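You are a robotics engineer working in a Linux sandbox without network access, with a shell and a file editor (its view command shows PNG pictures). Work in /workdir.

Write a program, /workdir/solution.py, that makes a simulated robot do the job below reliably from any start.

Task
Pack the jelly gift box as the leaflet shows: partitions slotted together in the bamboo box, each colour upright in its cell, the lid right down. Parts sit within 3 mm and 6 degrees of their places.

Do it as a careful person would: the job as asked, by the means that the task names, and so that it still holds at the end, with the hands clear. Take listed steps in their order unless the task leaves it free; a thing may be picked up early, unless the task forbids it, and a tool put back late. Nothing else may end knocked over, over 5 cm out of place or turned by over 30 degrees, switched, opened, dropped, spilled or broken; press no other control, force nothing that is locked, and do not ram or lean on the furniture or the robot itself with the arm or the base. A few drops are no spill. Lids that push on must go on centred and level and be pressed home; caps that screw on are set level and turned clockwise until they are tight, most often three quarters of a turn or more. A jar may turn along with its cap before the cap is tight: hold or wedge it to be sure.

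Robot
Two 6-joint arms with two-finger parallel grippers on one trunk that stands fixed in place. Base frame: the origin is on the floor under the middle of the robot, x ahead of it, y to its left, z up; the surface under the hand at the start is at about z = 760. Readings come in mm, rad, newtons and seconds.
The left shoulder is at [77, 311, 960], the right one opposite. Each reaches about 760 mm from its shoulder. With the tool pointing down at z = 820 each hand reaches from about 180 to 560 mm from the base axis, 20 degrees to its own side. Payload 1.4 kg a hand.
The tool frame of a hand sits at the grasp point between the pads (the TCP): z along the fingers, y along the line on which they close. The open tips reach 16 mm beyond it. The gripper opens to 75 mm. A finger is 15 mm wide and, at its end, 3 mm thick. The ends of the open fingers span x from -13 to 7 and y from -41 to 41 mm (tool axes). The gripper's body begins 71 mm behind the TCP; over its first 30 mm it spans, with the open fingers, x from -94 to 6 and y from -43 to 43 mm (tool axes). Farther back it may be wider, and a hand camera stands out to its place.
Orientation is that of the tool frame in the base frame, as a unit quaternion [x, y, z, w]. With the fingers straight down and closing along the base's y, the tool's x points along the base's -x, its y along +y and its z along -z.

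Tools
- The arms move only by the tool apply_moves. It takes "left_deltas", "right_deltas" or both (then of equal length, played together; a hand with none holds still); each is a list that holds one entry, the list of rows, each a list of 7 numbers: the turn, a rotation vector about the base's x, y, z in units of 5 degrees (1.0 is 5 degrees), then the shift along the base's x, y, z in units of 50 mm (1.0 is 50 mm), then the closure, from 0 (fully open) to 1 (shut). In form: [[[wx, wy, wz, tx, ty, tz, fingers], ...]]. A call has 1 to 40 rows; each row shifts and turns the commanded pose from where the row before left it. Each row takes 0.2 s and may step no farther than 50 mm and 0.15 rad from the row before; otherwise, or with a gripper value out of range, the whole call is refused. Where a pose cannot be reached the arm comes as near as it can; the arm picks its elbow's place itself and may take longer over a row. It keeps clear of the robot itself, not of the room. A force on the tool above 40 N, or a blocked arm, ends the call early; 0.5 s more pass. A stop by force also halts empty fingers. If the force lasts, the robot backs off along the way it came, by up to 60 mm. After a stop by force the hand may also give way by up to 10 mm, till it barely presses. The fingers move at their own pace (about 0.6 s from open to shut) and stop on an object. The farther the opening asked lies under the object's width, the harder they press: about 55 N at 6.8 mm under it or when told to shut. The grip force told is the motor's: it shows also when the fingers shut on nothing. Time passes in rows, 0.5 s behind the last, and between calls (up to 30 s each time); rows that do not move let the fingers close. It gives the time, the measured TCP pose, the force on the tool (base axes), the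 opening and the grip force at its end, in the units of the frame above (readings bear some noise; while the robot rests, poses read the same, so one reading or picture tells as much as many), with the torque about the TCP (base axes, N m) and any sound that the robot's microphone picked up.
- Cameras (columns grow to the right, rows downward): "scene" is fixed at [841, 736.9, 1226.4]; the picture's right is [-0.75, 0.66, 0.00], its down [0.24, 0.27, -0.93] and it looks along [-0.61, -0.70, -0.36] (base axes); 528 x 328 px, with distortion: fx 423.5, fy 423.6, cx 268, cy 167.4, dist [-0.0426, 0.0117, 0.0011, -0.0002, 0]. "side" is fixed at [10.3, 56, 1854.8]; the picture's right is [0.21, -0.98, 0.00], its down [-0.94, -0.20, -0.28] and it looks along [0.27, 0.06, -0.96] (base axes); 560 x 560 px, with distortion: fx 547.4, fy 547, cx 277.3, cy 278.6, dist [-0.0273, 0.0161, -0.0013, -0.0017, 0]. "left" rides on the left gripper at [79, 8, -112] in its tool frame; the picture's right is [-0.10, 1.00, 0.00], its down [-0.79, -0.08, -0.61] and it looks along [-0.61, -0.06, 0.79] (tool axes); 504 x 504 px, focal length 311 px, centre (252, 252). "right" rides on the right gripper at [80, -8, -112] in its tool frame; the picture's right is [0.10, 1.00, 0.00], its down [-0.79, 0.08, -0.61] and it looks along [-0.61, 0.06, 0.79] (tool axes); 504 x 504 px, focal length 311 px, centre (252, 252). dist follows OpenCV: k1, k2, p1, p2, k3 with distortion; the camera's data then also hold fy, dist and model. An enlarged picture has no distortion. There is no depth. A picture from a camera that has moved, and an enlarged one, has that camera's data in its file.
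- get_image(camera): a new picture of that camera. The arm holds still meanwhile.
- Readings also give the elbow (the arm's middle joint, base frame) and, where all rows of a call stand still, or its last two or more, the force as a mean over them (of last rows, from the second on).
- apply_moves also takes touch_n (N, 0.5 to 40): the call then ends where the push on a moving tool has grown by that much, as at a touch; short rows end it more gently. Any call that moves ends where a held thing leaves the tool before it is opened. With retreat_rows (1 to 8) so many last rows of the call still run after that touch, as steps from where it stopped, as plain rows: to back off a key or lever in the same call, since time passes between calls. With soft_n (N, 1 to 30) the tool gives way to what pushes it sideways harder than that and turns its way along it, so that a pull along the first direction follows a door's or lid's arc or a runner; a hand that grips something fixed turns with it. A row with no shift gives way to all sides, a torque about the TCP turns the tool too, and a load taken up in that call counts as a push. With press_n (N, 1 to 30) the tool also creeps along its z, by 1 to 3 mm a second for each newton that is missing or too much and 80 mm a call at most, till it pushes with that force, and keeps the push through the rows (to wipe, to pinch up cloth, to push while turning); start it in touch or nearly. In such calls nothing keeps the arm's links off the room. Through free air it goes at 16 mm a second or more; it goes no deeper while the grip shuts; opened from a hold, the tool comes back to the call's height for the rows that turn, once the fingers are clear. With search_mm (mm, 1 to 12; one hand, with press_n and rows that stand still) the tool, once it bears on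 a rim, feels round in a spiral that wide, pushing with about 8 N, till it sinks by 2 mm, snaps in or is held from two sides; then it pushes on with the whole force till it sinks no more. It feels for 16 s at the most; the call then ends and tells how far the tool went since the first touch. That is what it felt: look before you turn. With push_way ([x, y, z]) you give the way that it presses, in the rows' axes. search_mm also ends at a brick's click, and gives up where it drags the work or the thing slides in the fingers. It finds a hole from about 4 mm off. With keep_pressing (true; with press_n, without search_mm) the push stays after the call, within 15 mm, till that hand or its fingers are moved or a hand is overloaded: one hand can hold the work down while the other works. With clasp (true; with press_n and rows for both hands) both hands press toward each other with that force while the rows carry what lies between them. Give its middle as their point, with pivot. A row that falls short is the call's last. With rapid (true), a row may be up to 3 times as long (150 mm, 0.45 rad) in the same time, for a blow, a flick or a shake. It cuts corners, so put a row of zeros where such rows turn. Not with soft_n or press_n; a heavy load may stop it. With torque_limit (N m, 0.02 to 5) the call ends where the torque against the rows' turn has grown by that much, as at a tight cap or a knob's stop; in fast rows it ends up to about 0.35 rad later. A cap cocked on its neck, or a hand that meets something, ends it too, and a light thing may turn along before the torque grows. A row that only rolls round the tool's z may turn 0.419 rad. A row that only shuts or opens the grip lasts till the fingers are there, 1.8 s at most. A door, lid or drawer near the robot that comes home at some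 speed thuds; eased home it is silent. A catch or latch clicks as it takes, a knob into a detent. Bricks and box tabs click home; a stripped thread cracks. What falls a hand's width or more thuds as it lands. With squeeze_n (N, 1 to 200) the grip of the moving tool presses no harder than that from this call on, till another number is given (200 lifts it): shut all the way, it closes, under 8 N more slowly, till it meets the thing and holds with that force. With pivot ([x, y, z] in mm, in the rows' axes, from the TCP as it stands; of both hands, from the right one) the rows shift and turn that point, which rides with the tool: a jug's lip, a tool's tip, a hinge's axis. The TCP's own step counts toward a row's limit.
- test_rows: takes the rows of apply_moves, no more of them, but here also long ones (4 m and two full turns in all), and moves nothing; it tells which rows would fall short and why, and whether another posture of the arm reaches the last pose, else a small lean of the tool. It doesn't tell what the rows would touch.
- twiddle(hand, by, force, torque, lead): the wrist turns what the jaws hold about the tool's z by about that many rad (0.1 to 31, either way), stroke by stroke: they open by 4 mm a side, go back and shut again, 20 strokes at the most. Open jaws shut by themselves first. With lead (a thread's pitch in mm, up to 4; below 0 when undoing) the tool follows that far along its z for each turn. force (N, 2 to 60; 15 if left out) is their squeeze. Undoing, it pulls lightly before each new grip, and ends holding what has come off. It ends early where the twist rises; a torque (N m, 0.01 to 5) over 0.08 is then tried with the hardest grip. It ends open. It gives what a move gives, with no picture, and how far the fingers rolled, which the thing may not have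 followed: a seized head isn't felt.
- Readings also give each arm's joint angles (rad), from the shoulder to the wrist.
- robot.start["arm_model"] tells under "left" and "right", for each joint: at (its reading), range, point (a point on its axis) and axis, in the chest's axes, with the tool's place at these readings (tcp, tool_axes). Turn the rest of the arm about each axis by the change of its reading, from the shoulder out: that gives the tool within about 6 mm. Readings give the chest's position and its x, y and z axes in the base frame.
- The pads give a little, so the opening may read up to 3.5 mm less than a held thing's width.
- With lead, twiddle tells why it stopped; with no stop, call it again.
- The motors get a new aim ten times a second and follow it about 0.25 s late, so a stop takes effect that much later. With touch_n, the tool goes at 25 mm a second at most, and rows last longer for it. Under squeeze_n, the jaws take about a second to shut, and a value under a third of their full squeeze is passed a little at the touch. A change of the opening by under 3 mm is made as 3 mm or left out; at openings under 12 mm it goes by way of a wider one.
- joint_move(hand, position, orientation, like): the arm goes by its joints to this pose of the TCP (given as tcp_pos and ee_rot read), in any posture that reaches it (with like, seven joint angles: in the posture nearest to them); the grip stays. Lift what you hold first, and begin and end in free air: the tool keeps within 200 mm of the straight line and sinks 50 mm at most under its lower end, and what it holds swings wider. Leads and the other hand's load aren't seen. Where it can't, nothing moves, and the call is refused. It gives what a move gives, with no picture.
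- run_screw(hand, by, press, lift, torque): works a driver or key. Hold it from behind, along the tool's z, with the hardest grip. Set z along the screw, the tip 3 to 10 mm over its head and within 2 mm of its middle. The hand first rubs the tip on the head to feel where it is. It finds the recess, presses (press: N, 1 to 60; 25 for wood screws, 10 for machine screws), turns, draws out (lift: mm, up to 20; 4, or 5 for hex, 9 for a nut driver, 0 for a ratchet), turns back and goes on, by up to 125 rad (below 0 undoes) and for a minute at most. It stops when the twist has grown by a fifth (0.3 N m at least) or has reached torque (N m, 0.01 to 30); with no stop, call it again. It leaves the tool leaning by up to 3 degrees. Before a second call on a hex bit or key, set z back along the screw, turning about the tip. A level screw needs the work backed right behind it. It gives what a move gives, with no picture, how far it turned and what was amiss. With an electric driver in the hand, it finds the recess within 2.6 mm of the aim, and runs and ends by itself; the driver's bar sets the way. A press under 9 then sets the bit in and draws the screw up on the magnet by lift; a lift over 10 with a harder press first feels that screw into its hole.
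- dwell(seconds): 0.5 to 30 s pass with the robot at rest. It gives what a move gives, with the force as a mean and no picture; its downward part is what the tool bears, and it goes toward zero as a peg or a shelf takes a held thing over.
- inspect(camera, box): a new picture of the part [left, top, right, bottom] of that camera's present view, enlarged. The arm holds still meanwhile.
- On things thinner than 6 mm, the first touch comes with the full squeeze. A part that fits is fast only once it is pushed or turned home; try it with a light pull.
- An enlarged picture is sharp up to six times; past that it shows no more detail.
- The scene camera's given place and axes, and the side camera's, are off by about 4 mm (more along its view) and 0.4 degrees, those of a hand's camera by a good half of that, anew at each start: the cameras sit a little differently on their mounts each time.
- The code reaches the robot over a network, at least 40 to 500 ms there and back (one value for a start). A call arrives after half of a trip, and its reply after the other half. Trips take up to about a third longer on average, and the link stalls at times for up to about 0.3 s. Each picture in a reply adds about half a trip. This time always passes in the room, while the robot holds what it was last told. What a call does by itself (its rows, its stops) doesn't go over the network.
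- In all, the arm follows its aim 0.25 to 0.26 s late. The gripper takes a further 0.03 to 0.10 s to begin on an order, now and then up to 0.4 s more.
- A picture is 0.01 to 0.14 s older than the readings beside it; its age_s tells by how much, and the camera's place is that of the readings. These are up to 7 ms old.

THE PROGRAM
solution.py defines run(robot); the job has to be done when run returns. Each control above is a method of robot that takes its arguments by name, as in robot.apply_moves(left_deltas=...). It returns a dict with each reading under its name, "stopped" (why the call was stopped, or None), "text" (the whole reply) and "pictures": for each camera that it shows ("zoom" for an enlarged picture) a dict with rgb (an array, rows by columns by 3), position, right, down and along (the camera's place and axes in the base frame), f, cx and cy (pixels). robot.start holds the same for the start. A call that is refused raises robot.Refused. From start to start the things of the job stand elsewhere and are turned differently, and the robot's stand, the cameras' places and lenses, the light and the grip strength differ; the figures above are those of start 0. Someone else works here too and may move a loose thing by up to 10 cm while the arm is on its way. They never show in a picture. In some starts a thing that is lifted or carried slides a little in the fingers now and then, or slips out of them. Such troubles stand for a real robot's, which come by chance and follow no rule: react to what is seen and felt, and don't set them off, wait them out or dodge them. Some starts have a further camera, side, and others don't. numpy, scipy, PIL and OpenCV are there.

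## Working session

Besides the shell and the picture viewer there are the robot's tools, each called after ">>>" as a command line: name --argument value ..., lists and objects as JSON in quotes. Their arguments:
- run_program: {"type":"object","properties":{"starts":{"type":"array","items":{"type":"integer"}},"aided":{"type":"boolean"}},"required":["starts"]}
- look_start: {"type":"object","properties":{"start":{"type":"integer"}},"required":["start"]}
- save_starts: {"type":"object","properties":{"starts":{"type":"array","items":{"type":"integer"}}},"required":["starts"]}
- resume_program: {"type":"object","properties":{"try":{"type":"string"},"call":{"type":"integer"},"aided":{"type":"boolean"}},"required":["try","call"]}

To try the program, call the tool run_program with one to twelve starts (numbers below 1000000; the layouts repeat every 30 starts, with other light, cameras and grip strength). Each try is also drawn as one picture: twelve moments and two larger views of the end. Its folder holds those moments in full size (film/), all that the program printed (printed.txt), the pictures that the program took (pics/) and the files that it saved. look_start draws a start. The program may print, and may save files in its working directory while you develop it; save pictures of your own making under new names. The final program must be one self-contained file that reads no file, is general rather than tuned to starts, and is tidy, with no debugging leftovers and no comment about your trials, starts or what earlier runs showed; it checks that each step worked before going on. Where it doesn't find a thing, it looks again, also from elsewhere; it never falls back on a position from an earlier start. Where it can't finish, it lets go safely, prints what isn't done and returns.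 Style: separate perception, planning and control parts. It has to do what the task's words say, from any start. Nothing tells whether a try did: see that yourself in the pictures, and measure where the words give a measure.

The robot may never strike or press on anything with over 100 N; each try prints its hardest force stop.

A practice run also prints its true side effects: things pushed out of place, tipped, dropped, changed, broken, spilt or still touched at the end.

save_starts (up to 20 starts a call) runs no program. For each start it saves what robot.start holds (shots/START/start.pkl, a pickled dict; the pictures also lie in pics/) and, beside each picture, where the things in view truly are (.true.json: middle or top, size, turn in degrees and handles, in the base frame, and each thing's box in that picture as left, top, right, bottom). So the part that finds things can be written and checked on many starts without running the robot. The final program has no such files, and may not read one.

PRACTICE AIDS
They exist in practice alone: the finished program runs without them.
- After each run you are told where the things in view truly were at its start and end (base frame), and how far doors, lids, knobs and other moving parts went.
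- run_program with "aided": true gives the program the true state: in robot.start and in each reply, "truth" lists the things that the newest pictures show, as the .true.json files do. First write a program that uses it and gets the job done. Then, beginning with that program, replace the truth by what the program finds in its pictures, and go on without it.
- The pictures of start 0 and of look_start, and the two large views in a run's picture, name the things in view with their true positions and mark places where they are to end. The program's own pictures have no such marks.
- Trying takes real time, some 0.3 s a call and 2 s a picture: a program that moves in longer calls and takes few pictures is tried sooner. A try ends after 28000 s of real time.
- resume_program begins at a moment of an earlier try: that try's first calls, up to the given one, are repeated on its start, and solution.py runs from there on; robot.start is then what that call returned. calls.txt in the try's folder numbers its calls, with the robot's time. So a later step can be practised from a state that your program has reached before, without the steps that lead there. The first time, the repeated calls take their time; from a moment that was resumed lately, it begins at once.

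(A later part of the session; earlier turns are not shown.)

>>> run_program --starts '[0,2,5,16,18,19]' --aided true

```text
start 0: the program ran to its end; ended at 746 s after 432 calls; force stops 0; side effects: none; picture: runs/021_start0/film.png
truly, at the start (base frame, mm): bamboo box middle [400.0, 0.0, 773.0], turned -90.0 degrees; jelly cup middle [242.0, 333.0, 783.0], turned -86.0 degrees; jelly cup middle [246.0, 266.0, 783.0], turned -46.0 degrees; jelly cup middle [251.0, 199.0, 783.0], turned -6.0 degrees; jelly cup middle [304.0, 354.0, 783.0], turned 145.0 degrees; jelly cup middle [318.0, 204.0, 783.0], turned 114.0 degrees; jelly cup middle [375.0, 342.0, 783.0], turned 154.0 degrees; jelly cup middle [380.0, 275.0, 783.0], turned -166.0 degrees; jelly cup middle [391.0, 194.0, 783.0], turned 62.0 degrees; long partition middle [327.0, -261.0, 777.0], turned -87.0 degrees; short partition middle [225.0, -266.0, 777.0], turned -87.0 degrees; short partition middle [259.0, -264.0, 777.0], turned -87.0 degrees; short partition middle [293.0, -263.0, 777.0], turned -87.0 degrees; clear lid middle [432.0, -255.0, 799.0], turned -87.0 degrees; partition board middle [354.0, -259.0, 767.0], turned -87.0 degrees; blue jelly cup middle [313.0, 270.0, 783.0], turned 74.0 degrees
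truly, at the end (base frame, mm): bamboo box middle [402.0, 2.0, 773.0], turned -90.0 degrees; jelly cup middle [426.0, 29.0, 784.0], turned -111.0 degrees; jelly cup middle [376.0, -76.0, 784.0], turned -110.0 degrees; jelly cup middle [427.0, -77.0, 784.0], turned -24.0 degrees; jelly cup middle [376.0, 27.0, 784.0], turned 89.0 degrees; jelly cup middle [375.0, -24.0, 784.0], turned 89.0 degrees; jelly cup middle [375.0, 80.0, 784.0], turned 112.0 degrees; jelly cup middle [427.0, -24.0, 784.0], turned 154.0 degrees; jelly cup middle [426.0, 80.0, 784.0], turned 48.0 degrees; long partition middle [401.0, 2.0, 776.0], turned -90.0 degrees; short partition middle [402.0, -49.0, 776.0], turned -180.0 degrees; short partition middle [402.0, 2.0, 776.0], turned -180.0 degrees; short partition middle [402.0, 54.0, 776.0], turned -180.0 degrees; clear lid middle [401.0, 4.0, 798.0], turned -90.0 degrees; blue jelly cup middle [313.0, 270.0, 783.0], turned 74.0 degrees; jelly tray middle [313.0, 270.0, 766.0], turned -86.0 degrees

start 2: the program ran to its end; ended at 324 s after 168 calls; force stops 0; side effects: jb short2 is still touched; picture: runs/021_start2/film.png
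truly, at the start (base frame, mm): bamboo box middle [394.0, -111.0, 773.0], turned -90.0 degrees; jelly cup middle [227.0, 219.0, 783.0], turned -97.0 degrees; jelly cup middle [219.0, 153.0, 783.0], turned -57.0 degrees; jelly cup middle [211.0, 86.0, 783.0], turned -17.0 degrees; jelly cup middle [293.0, 212.0, 783.0], turned 23.0 degrees; jelly cup middle [278.0, 79.0, 783.0], turned 103.0 degrees; jelly cup middle [360.0, 204.0, 783.0], turned 143.0 degrees; jelly cup middle [352.0, 137.0, 783.0], turned -177.0 degrees; jelly cup middle [344.0, 71.0, 783.0], turned -137.0 degrees; long partition middle [278.0, -370.0, 777.0], turned -90.0 degrees; short partition middle [176.0, -370.0, 777.0], turned -90.0 degrees; short partition middle [210.0, -370.0, 777.0], turned -90.0 degrees; short partition middle [244.0, -370.0, 777.0], turned -90.0 degrees; clear lid middle [383.0, -370.0, 799.0], turned -90.0 degrees; blue jelly cup middle [285.0, 145.0, 783.0], turned 63.0 degrees; partition board middle [305.0, -370.0, 767.0], turned -90.0 degrees
truly, at the end (base frame, mm): bamboo box middle [394.0, -111.0, 773.0], turned -89.0 degrees; jelly cup middle [227.0, 219.0, 783.0], turned -97.0 degrees; jelly cup middle [219.0, 153.0, 783.0], turned -57.0 degrees; jelly cup middle [211.0, 86.0, 783.0], turned -17.0 degrees; jelly cup middle [293.0, 212.0, 783.0], turned 23.0 degrees; jelly cup middle [278.0, 79.0, 783.0], turned 103.0 degrees; jelly cup middle [360.0, 204.0, 783.0], turned 143.0 degrees; jelly cup middle [352.0, 137.0, 783.0], turned -177.0 degrees; jelly cup middle [344.0, 71.0, 783.0], turned -137.0 degrees; long partition middle [394.0, -111.0, 776.0], turned 91.0 degrees; short partition middle [202.0, -370.0, 777.0], turned -89.0 degrees; short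 partition middle [236.0, -369.0, 777.0], turned -89.0 degrees; short partition middle [395.0, -58.0, 819.0], turned 1.0 degrees; clear lid middle [408.0, -367.0, 799.0], turned -89.0 degrees; jelly box leaflet middle [574.0, -102.0, 893.0], turned -89.0 degrees; blue jelly cup middle [285.0, 145.0, 783.0], turned 63.0 degrees
Trying again: the short partition is not where it was
Trying again: the short partition is held up
Trying again: the short partition is held up
Trying again: the short partition is held up
Trying again: the short partition is held up
Trying again: the short partition is held up
Trying again: the short partition is held up
Trying again: the short partition is held up
Stopped: the short partition could not be packed

start 5: the program ran to its end; ended at 846 s after 401 calls; force stops 0; side effects: none; picture: runs/021_start5/film.png
truly, at the start (base frame, mm): bamboo box middle [549.0, -105.0, 773.0], turned -99.0 degrees; jelly cup middle [437.0, 212.0, 783.0], turned -79.0 degrees; jelly cup middle [417.0, 153.0, 783.0], turned -47.0 degrees; jelly cup middle [420.0, 86.0, 783.0], turned -7.0 degrees; jelly cup middle [490.0, 242.0, 783.0], turned -168.0 degrees; jelly cup middle [487.0, 90.0, 783.0], turned 113.0 degrees; jelly cup middle [547.0, 227.0, 783.0], turned 153.0 degrees; jelly cup middle [568.0, 166.0, 783.0], turned 46.0 degrees; jelly cup middle [554.0, 93.0, 783.0], turned -127.0 degrees; long partition middle [460.0, -368.0, 777.0], turned -89.0 degrees; short partition middle [358.0, -369.0, 777.0], turned -89.0 degrees; short partition middle [392.0, -369.0, 777.0], turned -89.0 degrees; short partition middle [426.0, -368.0, 777.0], turned -89.0 degrees; clear lid middle [612.0, -426.0, 799.0], turned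 -174.0 degrees; partition board middle [487.0, -367.0, 767.0], turned -89.0 degrees; blue jelly cup middle [484.0, 157.0, 783.0], turned 73.0 degrees
truly, at the end (base frame, mm): bamboo box middle [399.0, -99.0, 773.0], turned -90.0 degrees; jelly cup middle [437.0, 212.0, 783.0], turned -79.0 degrees; jelly cup middle [417.0, 153.0, 783.0], turned -47.0 degrees; jelly cup middle [424.0, -176.0, 784.0], turned -30.0 degrees; jelly cup middle [490.0, 242.0, 783.0], turned -168.0 degrees; jelly cup middle [372.0, -125.0, 784.0], turned 89.0 degrees; jelly cup middle [547.0, 227.0, 783.0], turned 153.0 degrees; jelly cup middle [424.0, -124.0, 784.0], turned 11.0 degrees; jelly cup middle [372.0, -177.0, 784.0], turned -162.0 degrees; long partition middle [399.0, -98.0, 776.0], turned 90.0 degrees; short partition middle [399.0, -151.0, 776.0], turned 0.0 degrees; short partition middle [399.0, -47.0, 776.0], turned 1.0 degrees; short partition middle [399.0, -98.0, 776.0], turned 0.0 degrees; clear lid middle [612.0, -426.0, 799.0], turned -174.0 degrees; partition board middle [487.0, -367.0, 767.0], turned -89.0 degrees; blue jelly cup middle [484.0, 157.0, 783.0], turned 73.0 degrees
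Trying again: the short partition is held up
Trying again: the short partition is held up
Trying again: the short partition is held up
Trying again: the short partition is held up
Trying again: the short partition is held up
Trying again: the short partition is held up
Trying again: the green cup is not seen in the hand
Trying again: a pose is out of reach
Trying again: a pose is out of reach
Stopped: a pose is out of reach

start 16: the program ran to its end; ended at 340 s after 130 calls; force stops 0; side effects: none; picture: runs/021_start16/film.png
truly, at the start (base frame, mm): bamboo box middle [450.0, -150.0, 773.0], turned -90.0 degrees; jelly cup middle [320.0, 181.0, 783.0], turned -99.0 degrees; jelly cup middle [310.0, 115.0, 783.0], turned -59.0 degrees; jelly cup middle [300.0, 31.0, 783.0], turned 124.0 degrees; jelly cup middle [386.0, 171.0, 783.0], turned 21.0 degrees; jelly cup middle [366.0, 39.0, 783.0], turned 101.0 degrees; jelly cup middle [452.0, 161.0, 783.0], turned 141.0 degrees; jelly cup middle [442.0, 95.0, 783.0], turned -179.0 degrees; jelly cup middle [432.0, 29.0, 783.0], turned -139.0 degrees; long partition middle [378.0, -409.0, 777.0], turned -94.0 degrees; short partition middle [276.0, -402.0, 777.0], turned -94.0 degrees; short partition middle [310.0, -404.0, 777.0], turned -94.0 degrees; short partition middle [344.0, -407.0, 777.0], turned -94.0 degrees; clear lid middle [483.0, -415.0, 799.0], turned -94.0 degrees; blue jelly cup middle [376.0, 105.0, 783.0], turned 61.0 degrees; jelly tray middle [376.0, 105.0, 766.0], turned -99.0 degrees
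truly, at the end (base frame, mm): bamboo box middle [400.0, -142.0, 773.0], turned -94.0 degrees; jelly cup middle [320.0, 181.0, 783.0], turned -99.0 degrees; jelly cup middle [310.0, 115.0, 783.0], turned -59.0 degrees; jelly cup middle [300.0, 31.0, 783.0], turned 124.0 degrees; jelly cup middle [386.0, 171.0, 783.0], turned 21.0 degrees; jelly cup middle [366.0, 39.0, 783.0], turned 101.0 degrees; jelly cup middle [452.0, 161.0, 783.0], turned 141.0 degrees; jelly cup middle [442.0, 95.0, 783.0], turned -179.0 degrees; jelly cup middle [432.0, 29.0, 783.0], turned -139.0 degrees; long partition middle [378.0, -409.0, 777.0], turned -94.0 degrees; short partition middle [276.0, -402.0, 777.0], turned -94.0 degrees; short partition middle [310.0, -404.0, 777.0], turned -94.0 degrees; short partition middle [344.0, -407.0, 777.0], turned -94.0 degrees; clear lid middle [483.0, -415.0, 799.0], turned -94.0 degrees; jelly box leaflet middle [675.0, -150.0, 893.0], turned -90.0 degrees; partition board middle [405.0, -410.0, 767.0], turned -94.0 degrees
Trying again: the long partition is not where it was
Trying again: the long partition is not where it was
Trying again: the long partition is not where it was
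Trying again: the long partition is not where it was
Trying again: the long partition is not where it was
Trying again: the long partition is not where it was
Trying again: the long partition is not where it was
Trying again: the long partition is not where it was
Stopped: the long partition could not be packed

start 18: the program ran to its end; ended at 494 s after 219 calls; force stops 0; side effects: jb long is still touched; picture: runs/021_start18/film.png
truly, at the start (base frame, mm): bamboo box middle [567.0, 60.0, 773.0], turned -88.0 degrees; jelly cup middle [409.0, 377.0, 783.0], turned -88.0 degrees; jelly cup middle [412.0, 323.0, 783.0], turned -63.0 degrees; jelly cup middle [414.0, 243.0, 783.0], turned -8.0 degrees; jelly cup middle [476.0, 379.0, 783.0], turned 32.0 degrees; jelly cup middle [481.0, 245.0, 783.0], turned 112.0 degrees; jelly cup middle [543.0, 382.0, 783.0], turned 152.0 degrees; jelly cup middle [545.0, 315.0, 783.0], turned -168.0 degrees; jelly cup middle [566.0, 237.0, 783.0], turned -51.0 degrees; long partition middle [477.0, -220.0, 777.0], turned -89.0 degrees; short partition middle [375.0, -221.0, 777.0], turned -89.0 degrees; short partition middle [409.0, -221.0, 777.0], turned -89.0 degrees; short partition middle [443.0, -221.0, 777.0], turned -89.0 degrees; clear lid middle [582.0, -219.0, 799.0], turned -89.0 degrees; blue jelly cup middle [478.0, 312.0, 783.0], turned 72.0 degrees; jelly tray middle [479.0, 312.0, 766.0], turned -88.0 degrees
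truly, at the end (base frame, mm): bamboo box middle [474.0, 44.0, 773.0], turned -90.0 degrees; jelly cup middle [409.0, 377.0, 783.0], turned -88.0 degrees; jelly cup middle [412.0, 323.0, 783.0], turned -63.0 degrees; jelly cup middle [414.0, 243.0, 783.0], turned -8.0 degrees; jelly cup middle [476.0, 379.0, 783.0], turned 32.0 degrees; jelly cup middle [481.0, 245.0, 783.0], turned 112.0 degrees; jelly cup middle [543.0, 382.0, 783.0], turned 152.0 degrees; jelly cup middle [545.0, 315.0, 783.0], turned -168.0 degrees; jelly cup middle [566.0, 237.0, 783.0], turned -51.0 degrees; long partition middle [475.0, 51.0, 833.0], turned -90.0 degrees; short partition middle [375.0, -221.0, 777.0], turned -89.0 degrees; short partition middle [409.0, -221.0, 777.0], turned -89.0 degrees; short partition middle [443.0, -221.0, 777.0], turned -89.0 degrees; clear lid middle [582.0, -219.0, 799.0], turned -89.0 degrees; blue jelly cup middle [478.0, 312.0, 783.0], turned 72.0 degrees; jelly tray middle [479.0, 312.0, 766.0], turned -88.0 degrees
Trying again: the long partition is held up
Trying again: the long partition is held up
Trying again: the long partition is held up
Trying again: the long partition is held up
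Trying again: the long partition is held up
Trying again: the long partition is held up
Trying again: the long partition is held up
Trying again: the long partition is held up
Stopped: the long partition could not be packed

start 19: the program ran to its end; ended at 438 s after 216 calls; force stops 0; side effects: jb cup1 is still touched; picture: runs/021_start19/film.png
truly, at the start (base frame, mm): bamboo box middle [397.0, 0.0, 773.0], turned -120.0 degrees; jelly cup middle [251.0, 329.0, 783.0], turned -80.0 degrees; jelly cup middle [263.0, 263.0, 783.0], turned -40.0 degrees; jelly cup middle [275.0, 198.0, 783.0], turned 0.0 degrees; jelly cup middle [302.0, 358.0, 783.0], turned 81.0 degrees; jelly cup middle [341.0, 209.0, 783.0], turned 120.0 degrees; jelly cup middle [383.0, 353.0, 783.0], turned 160.0 degrees; jelly cup middle [408.0, 286.0, 783.0], turned -174.0 degrees; jelly cup middle [407.0, 221.0, 783.0], turned -120.0 degrees; long partition middle [329.0, -279.0, 777.0], turned -89.0 degrees; short partition middle [227.0, -280.0, 777.0], turned -89.0 degrees; short partition middle [261.0, -279.0, 777.0], turned -89.0 degrees; short partition middle [295.0, -279.0, 777.0], turned -89.0 degrees; clear lid middle [513.0, -298.0, 799.0], turned -176.0 degrees; blue jelly cup middle [329.0, 275.0, 783.0], turned 80.0 degrees; partition board middle [356.0, -278.0, 767.0], turned -89.0 degrees
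truly, at the end (base frame, mm): bamboo box middle [398.0, 0.0, 773.0], turned -119.0 degrees; jelly cup middle [251.0, 329.0, 783.0], turned -80.0 degrees; jelly cup middle [334.0, -52.0, 863.0], turned -108.0 degrees; jelly cup middle [381.0, -81.0, 784.0], turned -24.0 degrees; jelly cup middle [302.0, 358.0, 783.0], turned 81.0 degrees; jelly cup middle [341.0, 209.0, 783.0], turned 120.0 degrees; jelly cup middle [383.0, 353.0, 783.0], turned 160.0 degrees; jelly cup middle [408.0, 286.0, 783.0], turned -174.0 degrees; jelly cup middle [407.0, 221.0, 783.0], turned -120.0 degrees; long partition middle [398.0, -1.0, 776.0], turned -119.0 degrees; short partition middle [373.0, -46.0, 776.0], turned 151.0 degrees; short partition middle [397.0, -1.0, 776.0], turned 151.0 degrees; short partition middle [423.0, 45.0, 776.0], turned -29.0 degrees; clear lid middle [514.0, -299.0, 799.0], turned -176.0 degrees; partition board middle [356.0, -278.0, 767.0], turned -89.0 degrees; jelly box leaflet middle [625.0, 0.0, 893.0], turned -90.0 degrees
Trying again: the purple cup is not seen in the hand
Trying again: the purple cup is not seen in the hand
Trying again: the purple cup is not seen in the hand
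Trying again: the purple cup is not seen in the hand
Trying again: the purple cup is not seen in the hand
Trying again: the purple cup is not seen in the hand
Trying again: the purple cup is not seen in the hand
Trying again: the purple cup is not seen in the hand
Stopped: the purple cup could not be packed
```

```bash
cd /workdir; python rep.py 21
```

```text
start0 131 pics cal66:0.88 |lon 0.5/1.4 |sho 0.2/0.8 |sho 0.1/1.3 |sho 0.1/0.6 |red (slid [ 4.9 -1.  -0.   0.  -0.8 -0. ]) (slid [-2.7  0.1 -0.  -0.   0.6 -0. ]) 1.2/0.1 |pur (slid [ 3.  -0.9  0.  -0.  -0.2  0. ]) 0.3/0.0 |gre (slid [ 3.1 -0.9  0.   0.1 -0.3 -0. ]) 0.8/0.1 |ora (slid [ 3.5 -0.9  0.   0.1 -0.5 -0. ]) 0.8/0.1 |ora (slid [ 2.6 -1.   0.   0.  -0.4 -0. ]) 1.3/0.1 |gre 1.3/0.0 |pur (slid [ 3.1 -0.9  0.   0.1 -0.3 -0. ]) 1.4/0.1 |red 1.0/0.1 |lid 1.7/0.8
     moved: #007 clear lid [-30.  -3.   0.]
start2 45 pics cal66:1.34 |lon [board shift 40] 0.2/1.2 |sho <short is not where it was> |sho1 (slid [-2.7  0.  -0.2 -0.  -0.2  0.1]) <short is held up> |sho2 <short is held up> |sho3 <short is held up> |sho4 <short is held up> |sho5 <short is held up> |sho6 <short is held up> |sho7 <short is held up> <Stopped: short could not be packed>
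     moved: #015 clear lid [25.  3.  0.]; #015 partition board [26.  2.  0.]
start5 125 pics cal65:0.94 [box pinched 6.6] cal66:1.13 |lon 0.2/1.3 |sho (slid [-2.7 -0.  -0.2 -0.  -0.2 -0. ]) <short is held up> |sho1 0.1/0.6 |sho (slid [-2.6  0.  -0.2 -0.  -0.1  0. ]) <short is held up> |sho1 <short is held up> |sho2 <short is held up> |sho3 0.1/0.5 |sho (slid [-2.7  0.  -0.2 -0.  -0.1  0. ]) <short is held up> |sho1 <short is held up> |sho2 0.5/1.0 |red 1.6/0.1 |pur (slid [ 6.6 -0.   0.  -0.1 -0.4  0. ]) (slid [-3.5  0.4 -0.   0.   0.7  0. ]) (slid [-2.5  0.3 -0.   0.   0.4  0. ]) 0.7/0.1 |gre <green cup is not seen in hand> |gre1 (slid [ 5.5 -0.3  0.  -0.1  0.4 -0. ]) 4.9/0.2 (slid [ 5.   0.1  0.   0.  -0.4 -0. ]) |gre2 (slid [-3.7  0.4 -0.   0.   0.6  0. ]) 0.7/0.1 |ora (slid [ 4.4  0.1  0.  -0.   0.2 -0. ]) (slid [-4.4  0.7 -0.  -0.   0.7  0. ]) <a pose is out of reach> |ora1 <a pose is out of reach> <Stopped: a pose is out of reach>
     moved: #014 bamboo box [-154.    5.    0.]
start16 44 pics cal66:0.94 [box pinched 6.6] cal66:1.17 |lon <long is not where it was> |lon1 <long is not where it was> |lon2 <long is not where it was> |lon3 <long is not where it was> |lon4 <long is not where it was> |lon5 <long is not where it was> |lon6 <long is not where it was> |lon7 <long is not where it was> <Stopped: long could not be packed>
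     moved: #015 bamboo box [-50.   8.   0.]
start18 64 pics cal66:0.93 [box pinched 6.5] cal66:1.08 |lon <long is held up> |lon1 <long is held up> |lon2 (slid [-2.7 -0.2 -0.7  0.  -0.4  0.2]) <long is held up> |lon3 <long is held up> |lon4 <long is held up> |lon5 <long is held up> |lon6 <long is held up> |lon7 <long is held up> <Stopped: long could not be packed>
     moved: #015 bamboo box [-92. -16.   0.]
start19 62 pics cal66:0.80 |lon 0.3/1.3 |sho 0.1/0.5 |sho 0.2/0.7 |sho 0.1/0.7 |red (slid [ 5.8 -1.1 -0.   0.  -0.7 -0. ]) (slid [-2.7  0.  -0.   0.   0.7  0. ]) 0.9/0.0 |pur (slid [ 6.  -1.1  0.   0.  -0.5 -0. ]) <purple cup is not seen in hand> |pur1 <purple cup is not seen in hand> |pur2 <purple cup is not seen in hand> |pur3 <purple cup is not seen in hand> |pur4 <purple cup is not seen in hand> |pur5 <purple cup is not seen in hand> |pur6 <purple cup is not seen in hand> |pur7 <purple cup is not seen in hand> <Stopped: purple cup could not be packed>
```

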